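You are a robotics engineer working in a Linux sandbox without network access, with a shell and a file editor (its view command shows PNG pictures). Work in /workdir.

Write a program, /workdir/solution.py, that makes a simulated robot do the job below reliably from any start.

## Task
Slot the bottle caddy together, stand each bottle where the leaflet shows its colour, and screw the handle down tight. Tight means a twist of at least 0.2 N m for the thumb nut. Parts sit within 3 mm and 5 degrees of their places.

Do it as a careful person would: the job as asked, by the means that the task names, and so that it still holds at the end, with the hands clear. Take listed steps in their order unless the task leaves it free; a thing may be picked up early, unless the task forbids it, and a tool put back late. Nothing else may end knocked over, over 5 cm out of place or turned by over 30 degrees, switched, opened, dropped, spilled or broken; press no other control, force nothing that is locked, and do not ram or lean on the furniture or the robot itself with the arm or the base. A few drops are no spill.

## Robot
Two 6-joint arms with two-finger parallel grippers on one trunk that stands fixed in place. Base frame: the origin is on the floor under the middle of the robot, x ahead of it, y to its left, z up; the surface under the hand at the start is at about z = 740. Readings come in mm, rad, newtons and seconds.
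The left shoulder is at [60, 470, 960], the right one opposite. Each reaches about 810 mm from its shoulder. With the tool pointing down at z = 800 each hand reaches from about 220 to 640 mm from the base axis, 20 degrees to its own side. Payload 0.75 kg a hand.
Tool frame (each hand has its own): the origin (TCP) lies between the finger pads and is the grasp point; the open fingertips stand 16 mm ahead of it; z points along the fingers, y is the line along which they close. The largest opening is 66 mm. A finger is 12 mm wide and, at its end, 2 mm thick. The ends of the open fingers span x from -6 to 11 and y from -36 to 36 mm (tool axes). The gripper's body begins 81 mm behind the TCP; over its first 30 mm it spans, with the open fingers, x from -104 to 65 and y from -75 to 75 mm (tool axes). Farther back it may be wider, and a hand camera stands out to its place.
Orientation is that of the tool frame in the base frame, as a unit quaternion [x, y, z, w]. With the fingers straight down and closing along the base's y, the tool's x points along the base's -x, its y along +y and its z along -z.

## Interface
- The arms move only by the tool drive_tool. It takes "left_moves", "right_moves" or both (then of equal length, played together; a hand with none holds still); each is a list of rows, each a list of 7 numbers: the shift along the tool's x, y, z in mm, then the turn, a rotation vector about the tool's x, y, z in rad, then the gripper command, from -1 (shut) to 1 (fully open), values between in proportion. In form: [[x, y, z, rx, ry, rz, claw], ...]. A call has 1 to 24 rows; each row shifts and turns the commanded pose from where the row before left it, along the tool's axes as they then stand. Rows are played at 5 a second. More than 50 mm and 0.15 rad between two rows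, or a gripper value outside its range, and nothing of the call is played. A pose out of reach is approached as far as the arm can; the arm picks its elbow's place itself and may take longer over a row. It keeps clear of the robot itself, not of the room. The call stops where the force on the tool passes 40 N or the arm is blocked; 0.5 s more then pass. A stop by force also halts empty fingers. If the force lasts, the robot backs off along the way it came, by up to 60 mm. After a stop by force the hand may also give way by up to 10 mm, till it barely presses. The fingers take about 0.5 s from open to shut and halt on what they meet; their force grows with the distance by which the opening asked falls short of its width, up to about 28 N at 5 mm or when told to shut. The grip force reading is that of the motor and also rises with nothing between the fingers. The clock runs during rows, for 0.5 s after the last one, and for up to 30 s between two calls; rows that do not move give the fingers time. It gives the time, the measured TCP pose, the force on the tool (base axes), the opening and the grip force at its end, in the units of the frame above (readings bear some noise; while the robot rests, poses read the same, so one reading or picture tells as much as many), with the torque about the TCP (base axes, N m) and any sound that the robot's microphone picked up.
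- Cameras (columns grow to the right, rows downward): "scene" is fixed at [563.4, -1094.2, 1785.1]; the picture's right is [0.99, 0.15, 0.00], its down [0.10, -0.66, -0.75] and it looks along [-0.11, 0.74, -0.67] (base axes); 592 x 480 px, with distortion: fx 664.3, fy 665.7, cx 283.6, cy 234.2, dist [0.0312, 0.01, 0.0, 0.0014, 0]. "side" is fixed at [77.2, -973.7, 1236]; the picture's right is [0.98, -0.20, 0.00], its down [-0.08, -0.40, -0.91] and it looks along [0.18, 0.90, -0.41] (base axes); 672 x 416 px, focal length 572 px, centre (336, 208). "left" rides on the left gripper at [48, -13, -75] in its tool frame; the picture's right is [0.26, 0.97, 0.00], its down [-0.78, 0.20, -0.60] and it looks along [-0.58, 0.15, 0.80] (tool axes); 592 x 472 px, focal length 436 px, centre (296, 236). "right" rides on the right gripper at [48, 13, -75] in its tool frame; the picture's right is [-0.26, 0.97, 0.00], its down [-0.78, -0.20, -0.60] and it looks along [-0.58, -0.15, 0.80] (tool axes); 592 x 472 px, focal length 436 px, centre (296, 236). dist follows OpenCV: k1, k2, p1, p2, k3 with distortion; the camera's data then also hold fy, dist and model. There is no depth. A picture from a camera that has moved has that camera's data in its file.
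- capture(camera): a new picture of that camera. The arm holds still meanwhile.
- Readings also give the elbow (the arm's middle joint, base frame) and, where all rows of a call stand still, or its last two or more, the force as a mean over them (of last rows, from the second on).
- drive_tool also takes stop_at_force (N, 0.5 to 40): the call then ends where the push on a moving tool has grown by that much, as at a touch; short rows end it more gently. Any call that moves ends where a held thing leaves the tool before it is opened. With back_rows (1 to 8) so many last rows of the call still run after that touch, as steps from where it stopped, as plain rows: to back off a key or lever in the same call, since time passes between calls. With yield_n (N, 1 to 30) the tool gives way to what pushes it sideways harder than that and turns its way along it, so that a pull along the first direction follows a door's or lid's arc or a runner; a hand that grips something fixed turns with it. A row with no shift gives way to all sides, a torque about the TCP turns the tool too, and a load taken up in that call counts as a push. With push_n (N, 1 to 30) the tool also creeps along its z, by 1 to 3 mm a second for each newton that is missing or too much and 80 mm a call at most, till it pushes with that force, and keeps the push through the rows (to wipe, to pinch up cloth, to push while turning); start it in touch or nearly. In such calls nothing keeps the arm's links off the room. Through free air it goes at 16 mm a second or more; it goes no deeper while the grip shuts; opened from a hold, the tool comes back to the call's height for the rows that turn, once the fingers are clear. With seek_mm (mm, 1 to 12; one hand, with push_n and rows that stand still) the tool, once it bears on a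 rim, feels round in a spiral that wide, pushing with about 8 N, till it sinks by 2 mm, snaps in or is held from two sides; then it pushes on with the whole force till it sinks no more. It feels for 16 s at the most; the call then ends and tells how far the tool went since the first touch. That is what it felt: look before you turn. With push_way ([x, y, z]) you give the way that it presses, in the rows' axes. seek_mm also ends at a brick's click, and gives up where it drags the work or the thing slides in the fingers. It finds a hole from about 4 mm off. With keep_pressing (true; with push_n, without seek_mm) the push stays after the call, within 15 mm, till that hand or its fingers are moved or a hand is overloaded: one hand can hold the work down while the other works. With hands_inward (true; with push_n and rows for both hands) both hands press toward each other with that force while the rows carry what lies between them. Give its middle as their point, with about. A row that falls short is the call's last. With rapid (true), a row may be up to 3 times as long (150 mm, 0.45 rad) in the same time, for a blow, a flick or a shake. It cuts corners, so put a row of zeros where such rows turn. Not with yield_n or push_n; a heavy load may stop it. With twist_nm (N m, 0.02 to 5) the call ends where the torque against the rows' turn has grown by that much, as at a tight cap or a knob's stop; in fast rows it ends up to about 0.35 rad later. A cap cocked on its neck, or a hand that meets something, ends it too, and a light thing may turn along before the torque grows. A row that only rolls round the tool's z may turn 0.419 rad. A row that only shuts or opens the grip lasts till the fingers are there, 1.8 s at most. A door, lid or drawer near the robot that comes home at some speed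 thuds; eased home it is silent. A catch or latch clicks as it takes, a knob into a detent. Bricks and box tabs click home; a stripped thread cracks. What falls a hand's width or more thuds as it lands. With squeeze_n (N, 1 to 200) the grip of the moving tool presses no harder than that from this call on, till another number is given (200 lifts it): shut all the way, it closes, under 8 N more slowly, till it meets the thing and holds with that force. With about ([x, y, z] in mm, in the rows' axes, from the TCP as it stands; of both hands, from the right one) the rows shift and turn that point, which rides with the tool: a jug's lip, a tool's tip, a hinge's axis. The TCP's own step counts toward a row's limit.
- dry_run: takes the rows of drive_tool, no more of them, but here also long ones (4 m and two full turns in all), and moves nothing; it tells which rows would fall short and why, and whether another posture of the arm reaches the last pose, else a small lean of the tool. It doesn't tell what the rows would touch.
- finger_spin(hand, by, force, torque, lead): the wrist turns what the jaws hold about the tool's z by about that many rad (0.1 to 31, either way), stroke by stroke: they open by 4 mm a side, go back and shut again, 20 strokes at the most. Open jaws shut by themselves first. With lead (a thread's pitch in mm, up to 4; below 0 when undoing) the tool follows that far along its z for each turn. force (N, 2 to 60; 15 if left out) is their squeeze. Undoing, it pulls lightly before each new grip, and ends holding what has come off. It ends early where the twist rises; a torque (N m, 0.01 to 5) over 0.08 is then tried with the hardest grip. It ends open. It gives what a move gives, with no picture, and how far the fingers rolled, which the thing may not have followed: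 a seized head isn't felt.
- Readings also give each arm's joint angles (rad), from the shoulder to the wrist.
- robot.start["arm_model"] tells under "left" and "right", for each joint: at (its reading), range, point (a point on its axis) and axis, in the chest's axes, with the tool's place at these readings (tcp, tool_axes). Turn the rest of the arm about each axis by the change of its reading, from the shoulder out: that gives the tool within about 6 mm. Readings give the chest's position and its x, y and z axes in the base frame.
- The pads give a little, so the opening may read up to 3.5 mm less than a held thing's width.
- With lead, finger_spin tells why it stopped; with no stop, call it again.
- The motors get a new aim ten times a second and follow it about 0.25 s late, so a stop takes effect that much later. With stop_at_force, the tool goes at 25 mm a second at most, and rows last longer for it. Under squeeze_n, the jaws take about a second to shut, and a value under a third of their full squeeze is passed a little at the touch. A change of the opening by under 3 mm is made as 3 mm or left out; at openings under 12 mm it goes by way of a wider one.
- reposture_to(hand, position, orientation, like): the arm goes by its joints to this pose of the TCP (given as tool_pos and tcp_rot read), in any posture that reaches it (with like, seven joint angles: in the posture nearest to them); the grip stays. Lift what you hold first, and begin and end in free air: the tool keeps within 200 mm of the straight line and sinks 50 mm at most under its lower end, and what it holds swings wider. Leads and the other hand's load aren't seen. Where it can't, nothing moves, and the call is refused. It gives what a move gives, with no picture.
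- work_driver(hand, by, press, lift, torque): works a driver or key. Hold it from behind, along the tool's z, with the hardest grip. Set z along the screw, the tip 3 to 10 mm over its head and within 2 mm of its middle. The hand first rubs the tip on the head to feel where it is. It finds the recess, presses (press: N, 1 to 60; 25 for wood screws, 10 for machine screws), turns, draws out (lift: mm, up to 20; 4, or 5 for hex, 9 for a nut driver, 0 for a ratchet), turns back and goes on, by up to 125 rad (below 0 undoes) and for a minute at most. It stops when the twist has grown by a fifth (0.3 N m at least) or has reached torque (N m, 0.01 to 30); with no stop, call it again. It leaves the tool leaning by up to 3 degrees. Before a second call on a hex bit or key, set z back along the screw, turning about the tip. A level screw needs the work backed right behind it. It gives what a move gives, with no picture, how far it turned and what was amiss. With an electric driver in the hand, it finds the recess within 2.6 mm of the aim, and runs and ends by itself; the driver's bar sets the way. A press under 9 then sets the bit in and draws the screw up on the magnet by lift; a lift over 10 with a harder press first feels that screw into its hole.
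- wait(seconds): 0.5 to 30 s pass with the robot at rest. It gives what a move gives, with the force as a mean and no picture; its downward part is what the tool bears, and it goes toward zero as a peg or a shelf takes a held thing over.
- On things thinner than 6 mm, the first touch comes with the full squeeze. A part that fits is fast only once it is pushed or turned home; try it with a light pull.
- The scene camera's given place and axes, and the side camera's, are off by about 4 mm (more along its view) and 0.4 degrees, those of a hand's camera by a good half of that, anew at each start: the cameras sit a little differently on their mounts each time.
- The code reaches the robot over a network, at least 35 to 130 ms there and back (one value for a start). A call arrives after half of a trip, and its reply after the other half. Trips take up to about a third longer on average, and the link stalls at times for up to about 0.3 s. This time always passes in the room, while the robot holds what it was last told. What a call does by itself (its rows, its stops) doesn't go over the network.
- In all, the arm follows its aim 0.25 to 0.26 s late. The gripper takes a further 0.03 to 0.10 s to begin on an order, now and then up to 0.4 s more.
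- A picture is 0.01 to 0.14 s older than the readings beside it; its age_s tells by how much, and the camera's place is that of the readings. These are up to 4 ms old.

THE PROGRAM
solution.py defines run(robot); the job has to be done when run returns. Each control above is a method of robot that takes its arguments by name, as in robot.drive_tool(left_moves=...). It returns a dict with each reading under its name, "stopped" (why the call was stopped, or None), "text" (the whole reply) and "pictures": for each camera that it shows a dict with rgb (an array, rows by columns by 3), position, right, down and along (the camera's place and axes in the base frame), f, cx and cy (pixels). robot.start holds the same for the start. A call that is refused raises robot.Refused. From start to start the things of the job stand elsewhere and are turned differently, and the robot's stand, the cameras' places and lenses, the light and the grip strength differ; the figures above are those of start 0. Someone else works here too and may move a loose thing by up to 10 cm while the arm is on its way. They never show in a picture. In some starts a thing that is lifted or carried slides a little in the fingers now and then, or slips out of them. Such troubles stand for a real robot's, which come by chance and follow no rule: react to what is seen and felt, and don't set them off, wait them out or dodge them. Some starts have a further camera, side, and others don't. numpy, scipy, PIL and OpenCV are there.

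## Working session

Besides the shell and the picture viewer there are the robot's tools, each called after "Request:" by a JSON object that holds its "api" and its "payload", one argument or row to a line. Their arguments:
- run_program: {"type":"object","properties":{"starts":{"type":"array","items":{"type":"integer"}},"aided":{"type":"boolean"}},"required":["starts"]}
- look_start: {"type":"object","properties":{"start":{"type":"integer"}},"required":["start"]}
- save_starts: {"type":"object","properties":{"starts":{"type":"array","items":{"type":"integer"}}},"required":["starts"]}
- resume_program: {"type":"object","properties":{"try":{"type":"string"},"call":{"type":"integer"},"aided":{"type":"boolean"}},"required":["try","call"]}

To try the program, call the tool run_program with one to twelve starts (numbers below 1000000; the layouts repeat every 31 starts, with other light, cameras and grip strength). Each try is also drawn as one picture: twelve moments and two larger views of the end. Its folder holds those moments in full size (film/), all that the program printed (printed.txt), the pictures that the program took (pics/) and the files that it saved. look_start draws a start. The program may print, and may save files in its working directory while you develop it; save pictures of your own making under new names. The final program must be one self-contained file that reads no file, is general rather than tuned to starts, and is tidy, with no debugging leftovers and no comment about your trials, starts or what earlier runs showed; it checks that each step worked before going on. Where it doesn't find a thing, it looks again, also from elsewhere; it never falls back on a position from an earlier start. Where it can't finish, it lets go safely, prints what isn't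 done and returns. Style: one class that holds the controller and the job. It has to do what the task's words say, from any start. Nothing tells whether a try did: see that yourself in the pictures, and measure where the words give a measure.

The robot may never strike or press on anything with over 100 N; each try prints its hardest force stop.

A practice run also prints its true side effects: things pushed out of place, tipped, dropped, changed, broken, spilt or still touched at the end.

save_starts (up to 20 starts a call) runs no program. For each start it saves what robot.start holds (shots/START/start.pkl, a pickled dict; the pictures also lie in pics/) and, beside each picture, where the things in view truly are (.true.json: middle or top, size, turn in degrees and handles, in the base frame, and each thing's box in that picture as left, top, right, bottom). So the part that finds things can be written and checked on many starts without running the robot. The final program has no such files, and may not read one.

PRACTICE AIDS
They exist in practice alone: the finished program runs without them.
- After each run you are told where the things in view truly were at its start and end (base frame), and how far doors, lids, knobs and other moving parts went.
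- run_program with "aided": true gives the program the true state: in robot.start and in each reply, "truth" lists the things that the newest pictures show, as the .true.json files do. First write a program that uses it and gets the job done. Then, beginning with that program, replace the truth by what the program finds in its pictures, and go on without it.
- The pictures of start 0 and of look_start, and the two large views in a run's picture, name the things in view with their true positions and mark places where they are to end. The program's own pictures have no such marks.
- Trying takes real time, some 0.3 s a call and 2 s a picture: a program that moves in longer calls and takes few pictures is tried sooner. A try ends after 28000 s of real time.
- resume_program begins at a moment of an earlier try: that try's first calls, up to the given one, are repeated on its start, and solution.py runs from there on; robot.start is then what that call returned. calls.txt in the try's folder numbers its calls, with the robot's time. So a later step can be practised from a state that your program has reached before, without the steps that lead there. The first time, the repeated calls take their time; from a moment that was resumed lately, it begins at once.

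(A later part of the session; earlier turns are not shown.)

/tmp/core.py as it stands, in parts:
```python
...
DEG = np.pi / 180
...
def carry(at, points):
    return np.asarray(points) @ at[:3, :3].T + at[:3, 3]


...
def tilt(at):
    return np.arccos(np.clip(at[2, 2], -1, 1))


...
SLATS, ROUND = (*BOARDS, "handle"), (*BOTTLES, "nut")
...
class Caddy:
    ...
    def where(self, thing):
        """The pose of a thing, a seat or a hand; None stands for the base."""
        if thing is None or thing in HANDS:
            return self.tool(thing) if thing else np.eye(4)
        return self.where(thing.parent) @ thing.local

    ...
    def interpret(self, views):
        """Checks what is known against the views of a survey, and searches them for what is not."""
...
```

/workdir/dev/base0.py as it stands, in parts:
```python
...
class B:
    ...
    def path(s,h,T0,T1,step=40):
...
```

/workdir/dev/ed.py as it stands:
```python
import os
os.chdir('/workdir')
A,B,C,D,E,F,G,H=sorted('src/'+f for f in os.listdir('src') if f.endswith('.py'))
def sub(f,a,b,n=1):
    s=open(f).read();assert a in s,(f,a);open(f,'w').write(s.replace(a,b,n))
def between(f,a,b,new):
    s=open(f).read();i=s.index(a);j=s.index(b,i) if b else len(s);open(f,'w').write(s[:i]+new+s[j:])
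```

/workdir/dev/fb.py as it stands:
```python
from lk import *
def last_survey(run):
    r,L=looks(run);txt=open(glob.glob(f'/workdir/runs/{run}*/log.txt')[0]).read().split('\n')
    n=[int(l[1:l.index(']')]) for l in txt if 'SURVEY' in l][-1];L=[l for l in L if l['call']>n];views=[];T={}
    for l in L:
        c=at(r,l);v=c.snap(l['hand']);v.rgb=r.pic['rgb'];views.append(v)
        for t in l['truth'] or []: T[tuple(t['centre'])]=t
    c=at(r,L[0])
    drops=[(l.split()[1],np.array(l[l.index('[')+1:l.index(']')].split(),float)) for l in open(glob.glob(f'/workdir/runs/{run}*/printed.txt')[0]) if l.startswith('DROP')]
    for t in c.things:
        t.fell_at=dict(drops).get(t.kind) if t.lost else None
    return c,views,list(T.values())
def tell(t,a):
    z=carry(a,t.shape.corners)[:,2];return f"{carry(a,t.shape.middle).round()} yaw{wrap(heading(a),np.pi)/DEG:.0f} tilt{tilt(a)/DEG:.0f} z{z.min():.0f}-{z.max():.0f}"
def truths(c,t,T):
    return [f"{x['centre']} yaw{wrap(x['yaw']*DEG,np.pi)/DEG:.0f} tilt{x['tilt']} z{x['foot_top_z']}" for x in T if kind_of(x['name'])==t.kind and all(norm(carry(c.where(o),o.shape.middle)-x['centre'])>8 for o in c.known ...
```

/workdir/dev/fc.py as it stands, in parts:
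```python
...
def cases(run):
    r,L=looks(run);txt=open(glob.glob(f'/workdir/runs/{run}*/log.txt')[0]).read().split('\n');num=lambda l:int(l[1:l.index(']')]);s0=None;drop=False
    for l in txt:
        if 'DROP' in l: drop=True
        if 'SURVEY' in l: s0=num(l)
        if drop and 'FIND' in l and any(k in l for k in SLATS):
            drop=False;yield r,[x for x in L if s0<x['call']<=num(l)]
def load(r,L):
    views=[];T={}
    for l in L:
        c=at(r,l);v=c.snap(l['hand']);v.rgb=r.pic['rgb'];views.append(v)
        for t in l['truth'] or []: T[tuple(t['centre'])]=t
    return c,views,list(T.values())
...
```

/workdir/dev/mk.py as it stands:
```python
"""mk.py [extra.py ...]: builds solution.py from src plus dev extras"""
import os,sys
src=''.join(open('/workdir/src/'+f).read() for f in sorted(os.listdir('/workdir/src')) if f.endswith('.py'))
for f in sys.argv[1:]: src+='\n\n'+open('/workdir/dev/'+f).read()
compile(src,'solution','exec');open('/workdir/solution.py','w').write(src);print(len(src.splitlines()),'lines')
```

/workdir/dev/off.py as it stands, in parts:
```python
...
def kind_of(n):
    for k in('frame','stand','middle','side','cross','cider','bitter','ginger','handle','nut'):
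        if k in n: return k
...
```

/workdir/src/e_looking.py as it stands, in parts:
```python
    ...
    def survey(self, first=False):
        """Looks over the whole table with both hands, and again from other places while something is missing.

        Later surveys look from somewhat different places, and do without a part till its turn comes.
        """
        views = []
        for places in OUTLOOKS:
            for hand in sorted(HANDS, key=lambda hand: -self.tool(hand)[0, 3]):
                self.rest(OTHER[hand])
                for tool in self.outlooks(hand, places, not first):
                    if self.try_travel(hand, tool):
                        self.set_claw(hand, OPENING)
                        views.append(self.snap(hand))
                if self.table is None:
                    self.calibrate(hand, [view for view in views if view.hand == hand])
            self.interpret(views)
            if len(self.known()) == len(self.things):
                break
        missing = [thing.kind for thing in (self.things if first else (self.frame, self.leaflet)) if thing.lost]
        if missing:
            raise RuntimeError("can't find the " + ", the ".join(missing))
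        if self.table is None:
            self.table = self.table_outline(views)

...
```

```bash
cd /workdir/dev; cat > fd.py <<'E'
from fc import *
def judge(c,t,T):
    if t.lost: return 'LOST'
    a=c.where(t);m=carry(a,t.shape.middle);x=min((x for x in T if kind_of(x['name'])==t.kind),key=lambda x:norm(m-x['centre']),default=None)
    if x is None or norm(m-x['centre'])>12: return 'WRONG'
    return 'ok' if t.kind=='handle' or abs(tilt(a)/DEG-x['tilt'])<10 else 'FLIP'
runs=sorted(os.path.basename(p) for p in glob.glob('/workdir/runs/04[67]*'));k=0;n=collections.Counter()
for run in runs:
    for r,L in cases(run):
        k+=1
        if not eval(sys.argv[1]): continue
        c,views,T=load(r,L);t=[t for t in c.things if t.lost and t.kind in SLATS][0];tr=truths(c,t,T);c.rng=np.random.default_rng(int(sys.argv[2]));t0=time.time();c.interpret(views);j=judge(c,t,T);n[j]+=1;n['s']+=int(time.time()-t0)
        if j!='ok': print(k,run,t.kind,j,'fell',t.fell_at.round(),tr,not t.lost and tell(t,c.where(t)),flush=True)
print(dict(n))
E
cat > fd.sh <<'E'
cd /workdir; python dev/mk.py dbg.py >/dev/null; cd dev
(./py fd.py "k%2==0 and $1" ${2:-0} > /tmp/a.txt 2>&1 &  ./py fd.py "k%2==1 and $1" ${2:-0} > /tmp/b.txt 2>&1; wait); cat /tmp/a.txt /tmp/b.txt | cut -c1-250
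E
time bash fd.sh 1
```

```text
20 047_start200 middle WRONG fell [388. 326. 843.] ['[388.0, 327.0, 793.0] yaw81 tilt0 z[762.0, 824.0]'] [377. 259. 791.] yaw81 tilt0 z760-822
{'ok': 17, 's': 456, 'WRONG': 1}
25 047_start202 side WRONG fell [ 311.  148. 1024.] ['[183.0, 473.0, 3.0] yaw82 tilt90 z[0.0, 6.0]'] [417.  12. 786.] yaw87 tilt1 z755-818
{'ok': 18, 's': 451, 'WRONG': 1}
real	8m28.079s
user	15m33.265s
sys	0m33.735s
```

```bash
cd /workdir/dev; cat > /tmp/e.py <<'E'
from ed import *
sub(E,'''        Later surveys look from somewhat different places, and do without a part till its turn comes.
        """
        views = []
''','''        Later surveys look from somewhat different places, and do without a part till its turn comes.
        What is still astray may have been mistaken, and is searched for anew.
        """
        for thing in filter(self.astray, self.things):
            thing.lost = True
        views = []
''')
E
./py /tmp/e.py; cd ..; grep -n "fell_at" src/*; python dev/mk.py; python /tmp/unused.py; cp -r src dev/src_bak7
```

```text
src/d_filter.py:381:                                lost=True, misses=0, home=None, fell_at=None)
src/e_looking.py:131:        origin, size = pose(*thing.fell_at[:2] - 60 * GRAIN, TABLE - 2), (120, 120, 42)
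src/e_looking.py:162:        for at in self.tumbles(thing, views) if thing.kind in SLATS and thing.fell_at is not None else ():
src/e_looking.py:233:            if thing.lost and thing.fell_at is not None:
src/e_looking.py:234:                tools += [pose(*thing.fell_at[:2], 1010, yaw * DEG) @ pose(-110) @ pointing(0, -12 * DEG)
src/h_job.py:96:            thing.lost, thing.fell_at, self.venture = True, thing.local[:3, 3], None
2498 lines
unused local handling shifts
unused local handling width
unused local handling leans
unused local handling axial
unused local handling stops
unused local handling pinch
unused local handling weight
unused local handling entry
unused local handling lift
unused local handling opening
unused local handling back
unused local handling depth
unused local handling relay
unused func run
unused func __init__
attrs never read set()
Counter({115: 45, 120: 8})
```

Request:
{"api": "run_program", "payload": {
  "starts": [307,308,309,310,311,312,314,315]
}}

```text
start 307: the program ran to its end; ended at 1418 s after 895 calls; force stops 0; side effects: none; picture: runs/048_start307/film.png
truly, at the start (base frame, mm): caddy frame middle [535.0, 34.0, 834.0], turned 171.0 degrees; side board middle [411.0, 335.0, 779.0], turned -95.0 degrees; side board middle [449.0, 331.0, 779.0], turned -95.0 degrees; middle board middle [487.0, 328.0, 779.0], turned -95.0 degrees; cross board middle [525.0, 325.0, 779.0], turned -95.0 degrees; cross board middle [562.0, 321.0, 779.0], turned -95.0 degrees; bitter stubby bottle middle [228.0, -315.0, 812.0], turned -12.0 degrees; bitter stubby bottle middle [621.0, -213.0, 812.0], turned 37.0 degrees; cider stubby bottle middle [502.0, -177.0, 812.0], turned 24.0 degrees; cider stubby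 bottle middle [326.0, -84.0, 812.0], turned -95.0 degrees; ginger stubby bottle middle [433.0, -278.0, 812.0], turned 70.0 degrees; ginger stubby bottle middle [318.0, -177.0, 812.0], turned 175.0 degrees; handle bar middle [668.0, 364.0, 747.0], turned 88.0 degrees; thumb nut middle [378.0, 79.0, 747.0], turned 149.0 degrees; thumb nut middle [428.0, -107.0, 747.0], turned -48.0 degrees; board stand middle [487.0, 328.0, 751.0], turned -95.0 degrees
truly, at the end (base frame, mm): caddy frame middle [328.0, -52.0, 834.0], turned 79.0 degrees; side board middle [394.0, -66.0, 783.0], turned -101.0 degrees; side board middle [261.0, -39.0, 783.0], turned -101.0 degrees; middle board middle [328.0, -53.0, 783.0], turned -101.0 degrees; cross board middle [321.0, -87.0, 783.0], turned 169.0 degrees; cross board middle [335.0, -20.0, 783.0], turned 169.0 degrees; bitter stubby bottle middle [349.0, -125.0, 824.0], turned 53.0 degrees; bitter stubby bottle middle [306.0, 20.0, 824.0], turned 87.0 degrees; cider stubby bottle middle [361.0, -59.0, 824.0], turned 59.0 degrees; cider stubby bottle middle [295.0, -47.0, 824.0], turned -90.0 degrees; ginger stubby bottle middle [374.0, 7.0, 824.0], turned 120.0 degrees; ginger stubby bottle middle [282.0, -114.0, 824.0], turned 120.0 degrees; handle bar middle [328.0, -53.0, 912.0], turned 79.0 degrees; thumb nut middle [349.0, 57.0, 927.0], turned -127.0 degrees; thumb nut middle [306.0, -161.0, 927.0], turned 33.0 degrees; board stand middle [485.0, 328.0, 751.0], turned -95.0 degrees
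The caddy is assembled, filled and screwed tight.

start 308: the program ran to its end; ended at 1306 s after 823 calls; force stops 0; side effects: none; picture: runs/048_start308/film.png
truly, at the start (base frame, mm): caddy frame middle [435.0, 27.0, 834.0], turned -84.0 degrees; side board middle [289.0, 304.0, 779.0], turned -80.0 degrees; side board middle [326.0, 310.0, 779.0], turned -80.0 degrees; middle board middle [364.0, 317.0, 779.0], turned -80.0 degrees; cross board middle [401.0, 324.0, 779.0], turned -80.0 degrees; cross board middle [438.0, 330.0, 779.0], turned -80.0 degrees; bitter stubby bottle middle [637.0, -95.0, 812.0], turned 137.0 degrees; bitter stubby bottle middle [556.0, -423.0, 812.0], turned 104.0 degrees; cider stubby bottle middle [425.0, -437.0, 812.0], turned 94.0 degrees; cider stubby bottle middle [320.0, -243.0, 812.0], turned 122.0 degrees; ginger stubby bottle middle [570.0, -198.0, 812.0], turned 168.0 degrees; ginger stubby bottle middle [275.0, -129.0, 812.0], turned -129.0 degrees; handle bar middle [544.0, 213.0, 747.0], turned -86.0 degrees; thumb nut middle [612.0, 35.0, 747.0], turned -173.0 degrees; thumb nut middle [457.0, -284.0, 747.0], turned 45.0 degrees; board stand middle [364.0, 317.0, 751.0], turned -80.0 degrees
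truly, at the end (base frame, mm): caddy frame middle [342.0, -37.0, 834.0], turned -94.0 degrees; side board middle [274.0, -33.0, 783.0], turned -94.0 degrees; side board middle [410.0, -43.0, 783.0], turned -94.0 degrees; middle board middle [342.0, -38.0, 783.0], turned -94.0 degrees; cross board middle [344.0, -4.0, 783.0], turned 176.0 degrees; cross board middle [340.0, -71.0, 783.0], turned -4.0 degrees; bitter stubby bottle middle [315.0, 34.0, 824.0], turned 179.0 degrees; bitter stubby bottle middle [371.0, -108.0, 824.0], turned 175.0 degrees; cider stubby bottle middle [375.0, -40.0, 824.0], turned 120.0 degrees; cider stubby bottle middle [309.0, -34.0, 824.0], turned 133.0 degrees; ginger stubby bottle middle [381.0, 29.0, 824.0], turned -137.0 degrees; ginger stubby bottle middle [303.0, -102.0, 824.0], turned -179.0 degrees; handle bar middle [343.0, -38.0, 912.0], turned -94.0 degrees; thumb nut middle [350.0, 73.0, 927.0], turned 101.0 degrees; thumb nut middle [334.0, -148.0, 927.0], turned 90.0 degrees; board stand middle [363.0, 317.0, 751.0], turned -80.0 degrees
The caddy is assembled, filled and screwed tight.

start 309: the program ran to its end; ended at 1459 s after 915 calls; force stops 0; side effects: none; picture: runs/048_start309/film.png
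truly, at the start (base frame, mm): caddy frame middle [503.0, -15.0, 834.0], turned 20.0 degrees; side board middle [374.0, 263.0, 779.0], turned -99.0 degrees; side board middle [411.0, 257.0, 779.0], turned -99.0 degrees; middle board middle [449.0, 251.0, 779.0], turned -99.0 degrees; cross board middle [486.0, 245.0, 779.0], turned -99.0 degrees; cross board middle [524.0, 239.0, 779.0], turned -99.0 degrees; bitter stubby bottle middle [405.0, -260.0, 812.0], turned -124.0 degrees; bitter stubby bottle middle [441.0, -376.0, 812.0], turned -31.0 degrees; cider stubby bottle middle [356.0, -555.0, 812.0], turned -167.0 degrees; cider stubby bottle middle [345.0, -409.0, 812.0], turned -20.0 degrees; ginger stubby bottle middle [272.0, -183.0, 812.0], turned 171.0 degrees; ginger stubby bottle middle [569.0, -190.0, 812.0], turned 28.0 degrees; handle bar middle [598.0, 314.0, 747.0], turned 90.0 degrees; thumb nut middle [283.0, -91.0, 747.0], turned -70.0 degrees; thumb nut middle [323.0, 134.0, 747.0], turned -81.0 degrees; board stand middle [449.0, 251.0, 751.0], turned -99.0 degrees
truly, at the end (base frame, mm): caddy frame middle [334.0, -60.0, 834.0], turned -85.0 degrees; side board middle [266.0, -66.0, 783.0], turned -85.0 degrees; side board middle [401.0, -55.0, 783.0], turned -85.0 degrees; middle board middle [334.0, -60.0, 783.0], turned -85.0 degrees; cross board middle [331.0, -26.0, 783.0], turned -175.0 degrees; cross board middle [337.0, -93.0, 783.0], turned -175.0 degrees; bitter stubby bottle middle [294.0, 6.0, 824.0], turned -31.0 degrees; bitter stubby bottle middle [374.0, -124.0, 824.0], turned 51.0 degrees; cider stubby bottle middle [302.0, -62.0, 824.0], turned -147.0 degrees; cider stubby bottle middle [367.0, -57.0, 824.0], turned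 30.0 degrees; ginger stubby bottle middle [306.0, -131.0, 824.0], turned 131.0 degrees; ginger stubby bottle middle [363.0, 10.0, 824.0], turned 107.0 degrees; handle bar middle [333.0, -61.0, 912.0], turned 95.0 degrees; thumb nut middle [343.0, -171.0, 927.0], turned 20.0 degrees; thumb nut middle [325.0, 51.0, 927.0], turned -169.0 degrees; board stand middle [447.0, 251.0, 751.0], turned -99.0 degrees
The caddy is assembled, filled and screwed tight.

start 310: the program ran to its end; ended at 1212 s after 699 calls; force stops 0; side effects: none; picture: runs/048_start310/film.png
truly, at the start (base frame, mm): caddy frame middle [486.0, 36.0, 834.0], turned -19.0 degrees; side board middle [370.0, 377.0, 779.0], turned -132.0 degrees; side board middle [399.0, 351.0, 779.0], turned -132.0 degrees; middle board middle [427.0, 325.0, 779.0], turned -132.0 degrees; cross board middle [455.0, 300.0, 779.0], turned -132.0 degrees; cross board middle [483.0, 274.0, 779.0], turned -132.0 degrees; bitter stubby bottle middle [228.0, -113.0, 812.0], turned 144.0 degrees; bitter stubby bottle middle [408.0, -333.0, 812.0], turned 175.0 degrees; cider stubby bottle middle [286.0, -319.0, 812.0], turned 32.0 degrees; cider stubby bottle middle [302.0, -194.0, 812.0], turned 152.0 degrees; ginger stubby bottle middle [467.0, -221.0, 812.0], turned 164.0 degrees; ginger stubby bottle middle [271.0, -482.0, 812.0], turned 110.0 degrees; handle bar middle [570.0, 298.0, 747.0], turned -104.0 degrees; thumb nut middle [411.0, -115.0, 747.0], turned 161.0 degrees; thumb nut middle [259.0, 108.0, 747.0], turned 87.0 degrees; board stand middle [427.0, 325.0, 751.0], turned -132.0 degrees
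truly, at the end (base frame, mm): caddy frame middle [353.0, -75.0, 834.0], turned -76.0 degrees; side board middle [419.0, -58.0, 783.0], turned 104.0 degrees; side board middle [287.0, -91.0, 783.0], turned 104.0 degrees; middle board middle [353.0, -75.0, 783.0], turned 104.0 degrees; cross board middle [360.0, -108.0, 783.0], turned -166.0 degrees; cross board middle [345.0, -42.0, 783.0], turned 14.0 degrees; bitter stubby bottle middle [304.0, -16.0, 824.0], turned -112.0 degrees; bitter stubby bottle middle [402.0, -132.0, 824.0], turned -95.0 degrees; cider stubby bottle middle [319.0, -83.0, 824.0], turned 60.0 degrees; cider stubby bottle middle [387.0, -67.0, 824.0], turned -163.0 degrees; ginger stubby bottle middle [369.0, 1.0, 824.0], turned -122.0 degrees; ginger stubby bottle middle [336.0, -147.0, 824.0], turned 79.0 degrees; handle bar middle [354.0, -75.0, 912.0], turned 104.0 degrees; thumb nut middle [380.0, -182.0, 927.0], turned 77.0 degrees; thumb nut middle [326.0, 33.0, 927.0], turned 2.0 degrees; board stand middle [425.0, 327.0, 751.0], turned -132.0 degrees
The caddy is assembled, filled and screwed tight.

start 311: the program ran to its end; ended at 1315 s after 826 calls; force stops 0; side effects: none; picture: runs/048_start311/film.png
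truly, at the start (base frame, mm): caddy frame middle [442.0, 146.0, 834.0], turned -90.0 degrees; side board middle [292.0, 410.0, 779.0], turned -92.0 degrees; side board middle [330.0, 408.0, 779.0], turned -92.0 degrees; middle board middle [368.0, 407.0, 779.0], turned -92.0 degrees; cross board middle [406.0, 406.0, 779.0], turned -92.0 degrees; cross board middle [444.0, 405.0, 779.0], turned -92.0 degrees; bitter stubby bottle middle [448.0, -134.0, 812.0], turned 160.0 degrees; bitter stubby bottle middle [558.0, -200.0, 812.0], turned 99.0 degrees; cider stubby bottle middle [322.0, -235.0, 812.0], turned -107.0 degrees; cider stubby bottle middle [508.0, -352.0, 812.0], turned -96.0 degrees; ginger stubby bottle middle [358.0, -145.0, 812.0], turned 90.0 degrees; ginger stubby bottle middle [329.0, -363.0, 812.0], turned -166.0 degrees; handle bar middle [562.0, 393.0, 747.0], turned -84.0 degrees; thumb nut middle [602.0, 194.0, 747.0], turned -56.0 degrees; thumb nut middle [276.0, 94.0, 747.0], turned 23.0 degrees; board stand middle [368.0, 407.0, 751.0], turned -92.0 degrees
truly, at the end (base frame, mm): caddy frame middle [339.0, -58.0, 834.0], turned -92.0 degrees; side board middle [407.0, -60.0, 783.0], turned -92.0 degrees; side board middle [271.0, -55.0, 783.0], turned -92.0 degrees; middle board middle [339.0, -58.0, 783.0], turned -92.0 degrees; cross board middle [340.0, -24.0, 783.0], turned 178.0 degrees; cross board middle [338.0, -91.0, 783.0], turned -2.0 degrees; bitter stubby bottle middle [371.0, -127.0, 824.0], turned -127.0 degrees; bitter stubby bottle middle [308.0, 11.0, 824.0], turned -172.0 degrees; cider stubby bottle middle [306.0, -56.0, 824.0], turned -92.0 degrees; cider stubby bottle middle [373.0, -60.0, 824.0], turned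 -54.0 degrees; ginger stubby bottle middle [376.0, 10.0, 824.0], turned 148.0 degrees; ginger stubby bottle middle [302.0, -124.0, 824.0], turned 148.0 degrees; handle bar middle [339.0, -58.0, 912.0], turned -92.0 degrees; thumb nut middle [335.0, -169.0, 927.0], turned -140.0 degrees; thumb nut middle [343.0, 53.0, 927.0], turned -82.0 degrees; board stand middle [369.0, 407.0, 751.0], turned -91.0 degrees
The caddy is assembled, filled and screwed tight.

start 312: the program ran to its end; ended at 1437 s after 863 calls; force stops 1, the hardest at 45 N; side effects: none; picture: runs/048_start312/film.png
truly, at the start (base frame, mm): caddy frame middle [479.0, 170.0, 834.0], turned -59.0 degrees; side board middle [286.0, 471.0, 779.0], turned -81.0 degrees; side board middle [323.0, 477.0, 779.0], turned -81.0 degrees; middle board middle [361.0, 483.0, 779.0], turned -81.0 degrees; cross board middle [398.0, 489.0, 779.0], turned -81.0 degrees; cross board middle [436.0, 495.0, 779.0], turned -81.0 degrees; bitter stubby bottle middle [277.0, -155.0, 812.0], turned -8.0 degrees; bitter stubby bottle middle [395.0, -239.0, 812.0], turned -18.0 degrees; cider stubby bottle middle [607.0, -273.0, 812.0], turned -109.0 degrees; cider stubby bottle middle [310.0, -7.0, 812.0], turned 5.0 degrees; ginger stubby bottle middle [505.0, -194.0, 812.0], turned 7.0 degrees; ginger stubby bottle middle [590.0, -32.0, 812.0], turned 40.0 degrees; handle bar middle [503.0, 506.0, 747.0], turned -92.0 degrees; thumb nut middle [234.0, 403.0, 747.0], turned 140.0 degrees; thumb nut middle [415.0, -143.0, 747.0], turned -121.0 degrees; board stand middle [361.0, 483.0, 751.0], turned -81.0 degrees
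truly, at the end (base frame, mm): caddy frame middle [335.0, -21.0, 834.0], turned -92.0 degrees; side board middle [403.0, -25.0, 783.0], turned -92.0 degrees; side board middle [267.0, -19.0, 783.0], turned -92.0 degrees; middle board middle [335.0, -22.0, 783.0], turned -92.0 degrees; cross board middle [336.0, 13.0, 783.0], turned 178.0 degrees; cross board middle [334.0, -56.0, 783.0], turned 178.0 degrees; bitter stubby bottle middle [305.0, 49.0, 824.0], turned 66.0 degrees; bitter stubby bottle middle [366.0, -89.0, 824.0], turned 51.0 degrees; cider stubby bottle middle [369.0, -23.0, 824.0], turned -65.0 degrees; cider stubby bottle middle [302.0, -20.0, 824.0], turned 15.0 degrees; ginger stubby bottle middle [371.0, 45.0, 824.0], turned 61.0 degrees; ginger stubby bottle middle [298.0, -88.0, 824.0], turned -7.0 degrees; handle bar middle [334.0, -22.0, 912.0], turned -92.0 degrees; thumb nut middle [340.0, 90.0, 927.0], turned -8.0 degrees; thumb nut middle [330.0, -132.0, 927.0], turned -144.0 degrees; board stand middle [362.0, 483.0, 751.0], turned -81.0 degrees
Trouble: the ginger slipped out of the right hand
The caddy is assembled, filled and screwed tight.

start 314: the program ran to its end; ended at 1230 s after 717 calls; force stops 0; side effects: none; picture: runs/048_start314/film.png
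truly, at the start (base frame, mm): caddy frame middle [441.0, 127.0, 834.0], turned -101.0 degrees; side board middle [227.0, 393.0, 779.0], turned -104.0 degrees; side board middle [264.0, 384.0, 779.0], turned -104.0 degrees; middle board middle [301.0, 374.0, 779.0], turned -104.0 degrees; cross board middle [338.0, 365.0, 779.0], turned -104.0 degrees; cross board middle [375.0, 356.0, 779.0], turned -104.0 degrees; bitter stubby bottle middle [367.0, -205.0, 812.0], turned 100.0 degrees; bitter stubby bottle middle [478.0, -244.0, 812.0], turned -34.0 degrees; cider stubby bottle middle [549.0, -341.0, 812.0], turned 87.0 degrees; cider stubby bottle middle [642.0, -108.0, 812.0], turned -162.0 degrees; ginger stubby bottle middle [495.0, -94.0, 812.0], turned 154.0 degrees; ginger stubby bottle middle [320.0, -96.0, 812.0], turned 140.0 degrees; handle bar middle [460.0, 425.0, 747.0], turned 103.0 degrees; thumb nut middle [236.0, 83.0, 747.0], turned 137.0 degrees; thumb nut middle [306.0, -211.0, 747.0], turned -15.0 degrees; board stand middle [301.0, 374.0, 751.0], turned -104.0 degrees
truly, at the end (base frame, mm): caddy frame middle [347.0, -36.0, 834.0], turned -102.0 degrees; side board middle [281.0, -22.0, 783.0], turned -102.0 degrees; side board middle [414.0, -51.0, 783.0], turned -102.0 degrees; middle board middle [347.0, -37.0, 783.0], turned -103.0 degrees; cross board middle [340.0, -70.0, 783.0], turned -12.0 degrees; cross board middle [355.0, -4.0, 783.0], turned -12.0 degrees; bitter stubby bottle middle [365.0, -109.0, 824.0], turned 164.0 degrees; bitter stubby bottle middle [328.0, 36.0, 824.0], turned 44.0 degrees; cider stubby bottle middle [379.0, -43.0, 824.0], turned 133.0 degrees; cider stubby bottle middle [314.0, -30.0, 824.0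], turned 171.0 degrees; ginger stubby bottle middle [393.0, 23.0, 824.0], turned -158.0 degrees; ginger stubby bottle middle [299.0, -95.0, 824.0], turned 82.0 degrees; handle bar middle [346.0, -37.0, 912.0], turned 77.0 degrees; thumb nut middle [371.0, 72.0, 927.0], turned -170.0 degrees; thumb nut middle [323.0, -145.0, 927.0], turned 48.0 degrees; board stand middle [301.0, 374.0, 751.0], turned -104.0 degrees
The caddy is assembled, filled and screwed tight.

start 315: the program ran to its end; ended at 1390 s after 844 calls; force stops 0; side effects: none; picture: runs/048_start315/film.png
truly, at the start (base frame, mm): caddy frame middle [489.0, -119.0, 834.0], turned -104.0 degrees; side board middle [393.0, 230.0, 779.0], turned -117.0 degrees; side board middle [427.0, 213.0, 779.0], turned -117.0 degrees; middle board middle [460.0, 195.0, 779.0], turned -117.0 degrees; cross board middle [494.0, 178.0, 779.0], turned -117.0 degrees; cross board middle [528.0, 160.0, 779.0], turned -117.0 degrees; bitter stubby bottle middle [346.0, -399.0, 812.0], turned 112.0 degrees; bitter stubby bottle middle [408.0, -545.0, 812.0], turned 81.0 degrees; cider stubby bottle middle [632.0, -310.0, 812.0], turned 176.0 degrees; cider stubby bottle middle [633.0, -189.0, 812.0], turned -72.0 degrees; ginger stubby bottle middle [364.0, -287.0, 812.0], turned -156.0 degrees; ginger stubby bottle middle [269.0, -517.0, 812.0], turned 3.0 degrees; handle bar middle [649.0, 214.0, 747.0], turned 91.0 degrees; thumb nut middle [356.0, -137.0, 747.0], turned 61.0 degrees; thumb nut middle [339.0, -192.0, 747.0], turned 153.0 degrees; board stand middle [460.0, 195.0, 751.0], turned -117.0 degrees
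truly, at the end (base frame, mm): caddy frame middle [357.0, -151.0, 834.0], turned -98.0 degrees; side board middle [289.0, -142.0, 783.0], turned -98.0 degrees; side board middle [424.0, -161.0, 783.0], turned -98.0 degrees; middle board middle [357.0, -151.0, 783.0], turned -98.0 degrees; cross board middle [361.0, -118.0, 783.0], turned -8.0 degrees; cross board middle [352.0, -185.0, 783.0], turned -8.0 degrees; bitter stubby bottle middle [334.0, -79.0, 824.0], turned 179.0 degrees; bitter stubby bottle middle [381.0, -222.0, 824.0], turned 147.0 degrees; cider stubby bottle middle [391.0, -155.0, 824.0], turned -162.0 degrees; cider stubby bottle middle [324.0, -146.0, 824.0], turned -72.0 degrees; ginger stubby bottle middle [401.0, -88.0, 824.0], turned -44.0 degrees; ginger stubby bottle middle [314.0, -214.0, 824.0], turned 113.0 degrees; handle bar middle [357.0, -152.0, 912.0], turned 82.0 degrees; thumb nut middle [341.0, -261.0, 927.0], turned 45.0 degrees; thumb nut middle [373.0, -41.0, 927.0], turned -135.0 degrees
The caddy is assembled, filled and screwed tight.
```

```bash
cd /workdir && ls -la solution.py && wc -l solution.py && md5sum solution.py && ls runs | tail -12 && ls runs/048_start312
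```

```text
-rw-r--r-- 1 agent agent 135502 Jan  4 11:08 solution.py
2498 solution.py
adf8b97af453e8a784824d88f45bce97  solution.py
047_start200
047_start202
047_start203
047_start207
048_start307
048_start308
048_start309
048_start310
048_start311
048_start312
048_start314
048_start315
calls.txt
film
film.png
pics
printed.txt
solution.py
```

Request:
{"api": "run_program", "payload": {
  "starts": [316,317,318,319,320,321,322,323]
}}

```text
start 316: the program ran to its end; ended at 1611 s after 944 calls; force stops 0; side effects: none; picture: runs/049_start316/film.png
truly, at the start (base frame, mm): caddy frame middle [510.0, -20.0, 834.0], turned -136.0 degrees; side board middle [330.0, 252.0, 779.0], turned -89.0 degrees; side board middle [368.0, 253.0, 779.0], turned -89.0 degrees; middle board middle [406.0, 254.0, 779.0], turned -89.0 degrees; cross board middle [444.0, 255.0, 779.0], turned -89.0 degrees; cross board middle [482.0, 256.0, 779.0], turned -89.0 degrees; bitter stubby bottle middle [339.0, -291.0, 812.0], turned 100.0 degrees; bitter stubby bottle middle [500.0, -531.0, 812.0], turned -89.0 degrees; cider stubby bottle middle [521.0, -238.0, 812.0], turned 143.0 degrees; cider stubby bottle middle [591.0, -348.0, 812.0], turned 55.0 degrees; ginger stubby bottle middle [324.0, -457.0, 812.0], turned 81.0 degrees; ginger stubby bottle middle [441.0, -358.0, 812.0], turned 83.0 degrees; handle bar middle [588.0, 277.0, 747.0], turned -82.0 degrees; thumb nut middle [320.0, -93.0, 747.0], turned -40.0 degrees; thumb nut middle [330.0, 11.0, 747.0], turned -135.0 degrees; board stand middle [406.0, 254.0, 751.0], turned -89.0 degrees
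truly, at the end (base frame, mm): caddy frame middle [374.0, -57.0, 834.0], turned -94.0 degrees; side board middle [306.0, -52.0, 783.0], turned -94.0 degrees; side board middle [442.0, -62.0, 783.0], turned -94.0 degrees; middle board middle [374.0, -57.0, 783.0], turned -94.0 degrees; cross board middle [377.0, -23.0, 783.0], turned -4.0 degrees; cross board middle [372.0, -90.0, 783.0], turned -5.0 degrees; bitter stubby bottle middle [346.0, 13.0, 824.0], turned 171.0 degrees; bitter stubby bottle middle [404.0, -126.0, 824.0], turned -33.0 degrees; cider stubby bottle middle [341.0, -54.0, 824.0], turned 154.0 degrees; cider stubby bottle middle [408.0, -60.0, 824.0], turned 92.0 degrees; ginger stubby bottle middle [335.0, -121.0, 824.0], turned -150.0 degrees; ginger stubby bottle middle [412.0, 9.0, 824.0], turned 96.0 degrees; handle bar middle [374.0, -57.0, 912.0], turned -94.0 degrees; thumb nut middle [366.0, -168.0, 927.0], turned -30.0 degrees; thumb nut middle [382.0, 54.0, 927.0], turned -88.0 degrees; board stand middle [413.0, 254.0, 751.0], turned -89.0 degrees
Trouble: the handle slipped out of the left hand
Trouble: the handle slipped out of the left hand
The caddy is assembled, filled and screwed tight.

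start 317: the program ran to its end; ended at 1404 s after 874 calls; force stops 0; side effects: none; picture: runs/049_start317/film.png
truly, at the start (base frame, mm): caddy frame middle [458.0, -24.0, 834.0], turned -86.0 degrees; side board middle [279.0, 288.0, 779.0], turned -85.0 degrees; side board middle [317.0, 291.0, 779.0], turned -85.0 degrees; middle board middle [355.0, 294.0, 779.0], turned -85.0 degrees; cross board middle [393.0, 297.0, 779.0], turned -85.0 degrees; cross board middle [431.0, 300.0, 779.0], turned -85.0 degrees; bitter stubby bottle middle [335.0, -408.0, 812.0], turned 102.0 degrees; bitter stubby bottle middle [527.0, -456.0, 812.0], turned -75.0 degrees; cider stubby bottle middle [569.0, -207.0, 812.0], turned -79.0 degrees; cider stubby bottle middle [285.0, -88.0, 812.0], turned -173.0 degrees; ginger stubby bottle middle [447.0, -216.0, 812.0], turned -84.0 degrees; ginger stubby bottle middle [499.0, -358.0, 812.0], turned -80.0 degrees; handle bar middle [544.0, 263.0, 747.0], turned -85.0 degrees; thumb nut middle [276.0, 109.0, 747.0], turned -36.0 degrees; thumb nut middle [574.0, 78.0, 747.0], turned -166.0 degrees; board stand middle [355.0, 294.0, 751.0], turned -85.0 degrees
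truly, at the end (base frame, mm): caddy frame middle [345.0, -60.0, 834.0], turned -89.0 degrees; side board middle [278.0, -60.0, 783.0], turned -89.0 degrees; side board middle [413.0, -59.0, 783.0], turned -89.0 degrees; middle board middle [345.0, -59.0, 783.0], turned -89.0 degrees; cross board middle [345.0, -26.0, 783.0], turned 0.0 degrees; cross board middle [346.0, -93.0, 783.0], turned 0.0 degrees; bitter stubby bottle middle [312.0, 9.0, 824.0], turned 178.0 degrees; bitter stubby bottle middle [381.0, -127.0, 824.0], turned -1.0 degrees; cider stubby bottle middle [379.0, -60.0, 824.0], turned -33.0 degrees; cider stubby bottle middle [312.0, -60.0, 824.0], turned -173.0 degrees; ginger stubby bottle middle [312.0, -125.0, 824.0], turned -159.0 degrees; ginger stubby bottle middle [379.0, 9.0, 824.0], turned -19.0 degrees; handle bar middle [346.0, -61.0, 912.0], turned -89.0 degrees; thumb nut middle [344.0, 51.0, 927.0], turned 0.0 degrees; thumb nut middle [347.0, -171.0, 927.0], turned 131.0 degrees; board stand middle [354.0, 294.0, 751.0], turned -85.0 degrees
The caddy is assembled, filled and screwed tight.

start 318: the program ran to its end; ended at 1339 s after 829 calls; force stops 0; side effects: none; picture: runs/049_start318/film.png
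truly, at the start (base frame, mm): caddy frame middle [390.0, 40.0, 834.0], turned -90.0 degrees; side board middle [204.0, 325.0, 779.0], turned -83.0 degrees; side board middle [242.0, 330.0, 779.0], turned -83.0 degrees; middle board middle [280.0, 335.0, 779.0], turned -83.0 degrees; cross board middle [317.0, 339.0, 779.0], turned -83.0 degrees; cross board middle [355.0, 344.0, 779.0], turned -83.0 degrees; bitter stubby bottle middle [442.0, -187.0, 812.0], turned -102.0 degrees; bitter stubby bottle middle [407.0, -434.0, 812.0], turned 153.0 degrees; cider stubby bottle middle [238.0, -324.0, 812.0], turned -56.0 degrees; cider stubby bottle middle [231.0, 55.0, 812.0], turned -37.0 degrees; ginger stubby bottle middle [270.0, -200.0, 812.0], turned 113.0 degrees; ginger stubby bottle middle [447.0, -286.0, 812.0], turned 53.0 degrees; handle bar middle [452.0, 428.0, 747.0], turned 91.0 degrees; thumb nut middle [227.0, -70.0, 747.0], turned -117.0 degrees; thumb nut middle [522.0, -24.0, 747.0], turned 143.0 degrees; board stand middle [280.0, 335.0, 751.0], turned -83.0 degrees
truly, at the end (base frame, mm): caddy frame middle [320.0, -26.0, 834.0], turned -115.0 degrees; side board middle [381.0, -54.0, 783.0], turned 65.0 degrees; side board middle [258.0, 2.0, 783.0], turned -114.0 degrees; middle board middle [320.0, -26.0, 783.0], turned -115.0 degrees; cross board middle [334.0, 5.0, 783.0], turned -25.0 degrees; cross board middle [305.0, -57.0, 783.0], turned -25.0 degrees; bitter stubby bottle middle [318.0, 51.0, 824.0], turned -37.0 degrees; bitter stubby bottle middle [322.0, -102.0, 824.0], turned -156.0 degrees; cider stubby bottle middle [352.0, -40.0, 824.0], turned -22.0 degrees; cider stubby bottle middle [290.0, -11.0, 824.0], turned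 -168.0 degrees; ginger stubby bottle middle [261.0, -73.0, 824.0], turned -137.0 degrees; ginger stubby bottle middle [379.0, 21.0, 824.0], turned 73.0 degrees; handle bar middle [320.0, -27.0, 912.0], turned 65.0 degrees; thumb nut middle [273.0, -127.0, 927.0], turned -134.0 degrees; thumb nut middle [366.0, 75.0, 927.0], turned 26.0 degrees; board stand middle [305.0, 334.0, 751.0], turned -83.0 degrees
The caddy is assembled, filled and screwed tight.

start 319: the program ran to its end; ended at 1295 s after 775 calls; force stops 0; side effects: none; picture: runs/049_start319/film.png
truly, at the start (base frame, mm): caddy frame middle [508.0, -108.0, 834.0], turned -176.0 degrees; side board middle [408.0, 200.0, 779.0], turned -108.0 degrees; side board middle [444.0, 188.0, 779.0], turned -108.0 degrees; middle board middle [480.0, 176.0, 779.0], turned -108.0 degrees; cross board middle [516.0, 164.0, 779.0], turned -108.0 degrees; cross board middle [552.0, 152.0, 779.0], turned -108.0 degrees; bitter stubby bottle middle [539.0, -546.0, 812.0], turned 107.0 degrees; bitter stubby bottle middle [591.0, -304.0, 812.0], turned 60.0 degrees; cider stubby bottle middle [338.0, -463.0, 812.0], turned -120.0 degrees; cider stubby bottle middle [477.0, -318.0, 812.0], turned -93.0 degrees; ginger stubby bottle middle [566.0, -444.0, 812.0], turned -106.0 degrees; ginger stubby bottle middle [390.0, -562.0, 812.0], turned -36.0 degrees; handle bar middle [683.0, 285.0, 747.0], turned -90.0 degrees; thumb nut middle [352.0, -292.0, 747.0], turned -87.0 degrees; thumb nut middle [348.0, 54.0, 747.0], turned 40.0 degrees; board stand middle [480.0, 176.0, 751.0], turned -108.0 degrees
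truly, at the end (base frame, mm): caddy frame middle [425.0, -144.0, 834.0], turned 126.0 degrees; side board middle [370.0, -185.0, 783.0], turned -54.0 degrees; side board middle [480.0, -104.0, 783.0], turned -54.0 degrees; middle board middle [425.0, -144.0, 783.0], turned -54.0 degrees; cross board middle [445.0, -172.0, 783.0], turned -144.0 degrees; cross board middle [405.0, -117.0, 783.0], turned -143.0 degrees; bitter stubby bottle middle [492.0, -178.0, 824.0], turned -160.0 degrees; bitter stubby bottle middle [357.0, -109.0, 824.0], turned 170.0 degrees; cider stubby bottle middle [452.0, -122.0, 824.0], turned -89.0 degrees; cider stubby bottle middle [397.0, -164.0, 824.0], turned -57.0 degrees; ginger stubby bottle middle [438.0, -219.0, 824.0], turned -113.0 degrees; ginger stubby bottle middle [413.0, -69.0, 824.0], turned 45.0 degrees; handle bar middle [424.0, -143.0, 912.0], turned -54.0 degrees; thumb nut middle [359.0, -54.0, 927.0], turned -130.0 degrees; thumb nut middle [491.0, -233.0, 927.0], turned -106.0 degrees
The caddy is assembled, filled and screwed tight.

start 320: the program ran to its end; ended at 2635 s after 1514 calls; force stops 0; side effects: none; picture: runs/049_start320/film.png
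truly, at the start (base frame, mm): caddy frame middle [544.0, -16.0, 834.0], turned -166.0 degrees; side board middle [420.0, 315.0, 779.0], turned -116.0 degrees; side board middle [454.0, 298.0, 779.0], turned -116.0 degrees; middle board middle [488.0, 282.0, 779.0], turned -116.0 degrees; cross board middle [523.0, 265.0, 779.0], turned -116.0 degrees; cross board middle [557.0, 248.0, 779.0], turned -116.0 degrees; bitter stubby bottle middle [606.0, -218.0, 812.0], turned 76.0 degrees; bitter stubby bottle middle [304.0, -318.0, 812.0], turned 34.0 degrees; cider stubby bottle middle [308.0, -421.0, 812.0], turned 54.0 degrees; cider stubby bottle middle [564.0, -321.0, 812.0], turned -147.0 degrees; ginger stubby bottle middle [351.0, 96.0, 812.0], turned -43.0 degrees; ginger stubby bottle middle [340.0, -209.0, 812.0], turned -133.0 degrees; handle bar middle [715.0, 300.0, 747.0], turned 88.0 degrees; thumb nut middle [489.0, -181.0, 747.0], turned 78.0 degrees; thumb nut middle [412.0, -155.0, 747.0], turned 175.0 degrees; board stand middle [488.0, 282.0, 751.0], turned -116.0 degrees
truly, at the end (base frame, mm): caddy frame middle [379.0, -106.0, 834.0], turned 137.0 degrees; side board middle [426.0, -56.0, 783.0], turned -44.0 degrees; side board middle [332.0, -156.0, 783.0], turned -43.0 degrees; middle board middle [379.0, -106.0, 783.0], turned -43.0 degrees; cross board middle [404.0, -130.0, 783.0], turned -133.0 degrees; cross board middle [355.0, -83.0, 783.0], turned 47.0 degrees; bitter stubby bottle middle [308.0, -84.0, 824.0], turned 168.0 degrees; bitter stubby bottle middle [453.0, -129.0, 824.0], turned 5.0 degrees; cider stubby bottle middle [403.0, -82.0, 824.0], turned 99.0 degrees; cider stubby bottle middle [357.0, -129.0, 824.0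], turned -117.0 degrees; ginger stubby bottle middle [354.0, -35.0, 824.0], turned -102.0 degrees; ginger stubby bottle middle [406.0, -177.0, 824.0], turned -146.0 degrees; handle bar middle [380.0, -107.0, 912.0], turned 137.0 degrees; thumb nut middle [299.0, -30.0, 927.0], turned -159.0 degrees; thumb nut middle [460.0, -182.0, 927.0], turned 124.0 degrees
Trouble: the left arm finds no clear way
Trouble: the handle is not in its place
Trouble: the left arm finds no clear way
The caddy is assembled, filled and screwed tight.

start 321: the program ran to its end; ended at 1568 s after 951 calls; force stops 0; side effects: none; picture: runs/049_start321/film.png
truly, at the start (base frame, mm): caddy frame middle [549.0, -20.0, 834.0], turned 11.0 degrees; side board middle [301.0, 323.0, 779.0], turned -72.0 degrees; side board middle [337.0, 335.0, 779.0], turned -72.0 degrees; middle board middle [373.0, 347.0, 779.0], turned -72.0 degrees; cross board middle [409.0, 358.0, 779.0], turned -72.0 degrees; cross board middle [445.0, 370.0, 779.0], turned -72.0 degrees; bitter stubby bottle middle [460.0, -360.0, 812.0], turned 67.0 degrees; bitter stubby bottle middle [375.0, -274.0, 812.0], turned 80.0 degrees; cider stubby bottle middle [683.0, -274.0, 812.0], turned -169.0 degrees; cider stubby bottle middle [312.0, 25.0, 812.0], turned 37.0 degrees; ginger stubby bottle middle [398.0, 133.0, 812.0], turned -49.0 degrees; ginger stubby bottle middle [352.0, -105.0, 812.0], turned -3.0 degrees; handle bar middle [507.0, 387.0, 747.0], turned -86.0 degrees; thumb nut middle [314.0, 144.0, 747.0], turned 83.0 degrees; thumb nut middle [690.0, -147.0, 747.0], turned -177.0 degrees; board stand middle [373.0, 347.0, 751.0], turned -72.0 degrees
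truly, at the end (base frame, mm): caddy frame middle [366.0, -54.0, 834.0], turned -84.0 degrees; side board middle [298.0, -61.0, 783.0], turned 96.0 degrees; side board middle [433.0, -46.0, 783.0], turned -84.0 degrees; middle board middle [365.0, -54.0, 783.0], turned -84.0 degrees; cross board middle [362.0, -20.0, 783.0], turned -174.0 degrees; cross board middle [369.0, -88.0, 783.0], turned -174.0 degrees; bitter stubby bottle middle [405.0, -118.0, 824.0], turned 148.0 degrees; bitter stubby bottle middle [326.0, 11.0, 824.0], turned 159.0 degrees; cider stubby bottle middle [333.0, -57.0, 824.0], turned -163.0 degrees; cider stubby bottle middle [400.0, -50.0, 824.0], turned 73.0 degrees; ginger stubby bottle middle [392.0, 16.0, 824.0], turned -90.0 degrees; ginger stubby bottle middle [339.0, -126.0, 824.0], turned -42.0 degrees; handle bar middle [366.0, -55.0, 912.0], turned -84.0 degrees; thumb nut middle [354.0, 57.0, 927.0], turned -21.0 degrees; thumb nut middle [377.0, -164.0, 927.0], turned -84.0 degrees; board stand middle [373.0, 347.0, 751.0], turned -72.0 degrees
Trouble: the fingers miss the nut on its stud
The caddy is assembled, filled and screwed tight.

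start 322: the program ran to its end; ended at 1370 s after 824 calls; force stops 0; side effects: none; picture: runs/049_start322/film.png
truly, at the start (base frame, mm): caddy frame middle [580.0, -68.0, 834.0], turned 169.0 degrees; side board middle [256.0, 169.0, 779.0], turned -78.0 degrees; side board middle [294.0, 177.0, 779.0], turned -78.0 degrees; middle board middle [331.0, 185.0, 779.0], turned -78.0 degrees; cross board middle [368.0, 193.0, 779.0], turned -78.0 degrees; cross board middle [405.0, 201.0, 779.0], turned -78.0 degrees; bitter stubby bottle middle [521.0, -304.0, 812.0], turned -12.0 degrees; bitter stubby bottle middle [576.0, -436.0, 812.0], turned -153.0 degrees; cider stubby bottle middle [405.0, -528.0, 812.0], turned 26.0 degrees; cider stubby bottle middle [420.0, -232.0, 812.0], turned -3.0 degrees; ginger stubby bottle middle [369.0, 11.0, 812.0], turned 62.0 degrees; ginger stubby bottle middle [346.0, -304.0, 812.0], turned -86.0 degrees; handle bar middle [513.0, 293.0, 747.0], turned 99.0 degrees; thumb nut middle [246.0, -248.0, 747.0], turned 130.0 degrees; thumb nut middle [287.0, -378.0, 747.0], turned -172.0 degrees; board stand middle [331.0, 185.0, 751.0], turned -78.0 degrees
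truly, at the end (base frame, mm): caddy frame middle [349.0, -127.0, 834.0], turned 124.0 degrees; side board middle [292.0, -164.0, 783.0], turned -57.0 degrees; side board middle [406.0, -89.0, 783.0], turned -56.0 degrees; middle board middle [349.0, -127.0, 783.0], turned -56.0 degrees; cross board middle [368.0, -155.0, 783.0], turned 34.0 degrees; cross board middle [331.0, -99.0, 783.0], turned 34.0 degrees; bitter stubby bottle middle [284.0, -87.0, 824.0], turned 96.0 degrees; bitter stubby bottle middle [415.0, -165.0, 824.0], turned -44.0 degrees; cider stubby bottle middle [378.0, -108.0, 824.0], turned 75.0 degrees; cider stubby bottle middle [321.0, -145.0, 824.0], turned 32.0 degrees; ginger stubby bottle middle [339.0, -51.0, 824.0], turned 50.0 degrees; ginger stubby bottle middle [359.0, -201.0, 824.0], turned -99.0 degrees; handle bar middle [349.0, -128.0, 912.0], turned 123.0 degrees; thumb nut middle [288.0, -34.0, 927.0], turned -144.0 degrees; thumb nut middle [411.0, -219.0, 927.0], turned 121.0 degrees; board stand middle [331.0, 185.0, 751.0], turned -78.0 degrees
The caddy is assembled, filled and screwed tight.

start 323: the program ran to its end; ended at 1359 s after 862 calls; force stops 0; side effects: none; picture: runs/049_start323/film.png
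truly, at the start (base frame, mm): caddy frame middle [471.0, -13.0, 834.0], turned 80.0 degrees; side board middle [402.0, 340.0, 779.0], turned -110.0 degrees; side board middle [438.0, 327.0, 779.0], turned -110.0 degrees; middle board middle [474.0, 314.0, 779.0], turned -110.0 degrees; cross board middle [509.0, 301.0, 779.0], turned -110.0 degrees; cross board middle [545.0, 287.0, 779.0], turned -110.0 degrees; bitter stubby bottle middle [212.0, -254.0, 812.0], turned -11.0 degrees; bitter stubby bottle middle [376.0, -376.0, 812.0], turned 152.0 degrees; cider stubby bottle middle [284.0, -446.0, 812.0], turned 71.0 degrees; cider stubby bottle middle [414.0, -226.0, 812.0], turned -72.0 degrees; ginger stubby bottle middle [290.0, -52.0, 812.0], turned -175.0 degrees; ginger stubby bottle middle [303.0, -310.0, 812.0], turned 171.0 degrees; handle bar middle [663.0, 255.0, 747.0], turned -103.0 degrees; thumb nut middle [617.0, 57.0, 747.0], turned 109.0 degrees; thumb nut middle [332.0, 102.0, 747.0], turned -110.0 degrees; board stand middle [474.0, 314.0, 751.0], turned -110.0 degrees
truly, at the end (base frame, mm): caddy frame middle [338.0, -12.0, 834.0], turned 96.0 degrees; side board middle [270.0, -20.0, 783.0], turned -84.0 degrees; side board middle [406.0, -5.0, 783.0], turned -84.0 degrees; middle board middle [338.0, -13.0, 783.0], turned -84.0 degrees; cross board middle [334.0, 21.0, 783.0], turned -174.0 degrees; cross board middle [342.0, -46.0, 783.0], turned 6.0 degrees; bitter stubby bottle middle [297.0, 51.0, 824.0], turned 75.0 degrees; bitter stubby bottle middle [380.0, -77.0, 824.0], turned -141.0 degrees; cider stubby bottle middle [303.0, -16.0, 824.0], turned 93.0 degrees; cider stubby bottle middle [371.0, -9.0, 824.0], turned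 -21.0 degrees; ginger stubby bottle middle [366.0, 60.0, 824.0], turned 175.0 degrees; ginger stubby bottle middle [311.0, -84.0, 824.0], turned 132.0 degrees; handle bar middle [338.0, -13.0, 912.0], turned -84.0 degrees; thumb nut middle [351.0, -122.0, 927.0], turned 23.0 degrees; thumb nut middle [326.0, 98.0, 927.0], turned 153.0 degrees; board stand middle [473.0, 314.0, 751.0], turned -110.0 degrees
The caddy is assembled, filled and screwed tight.
```

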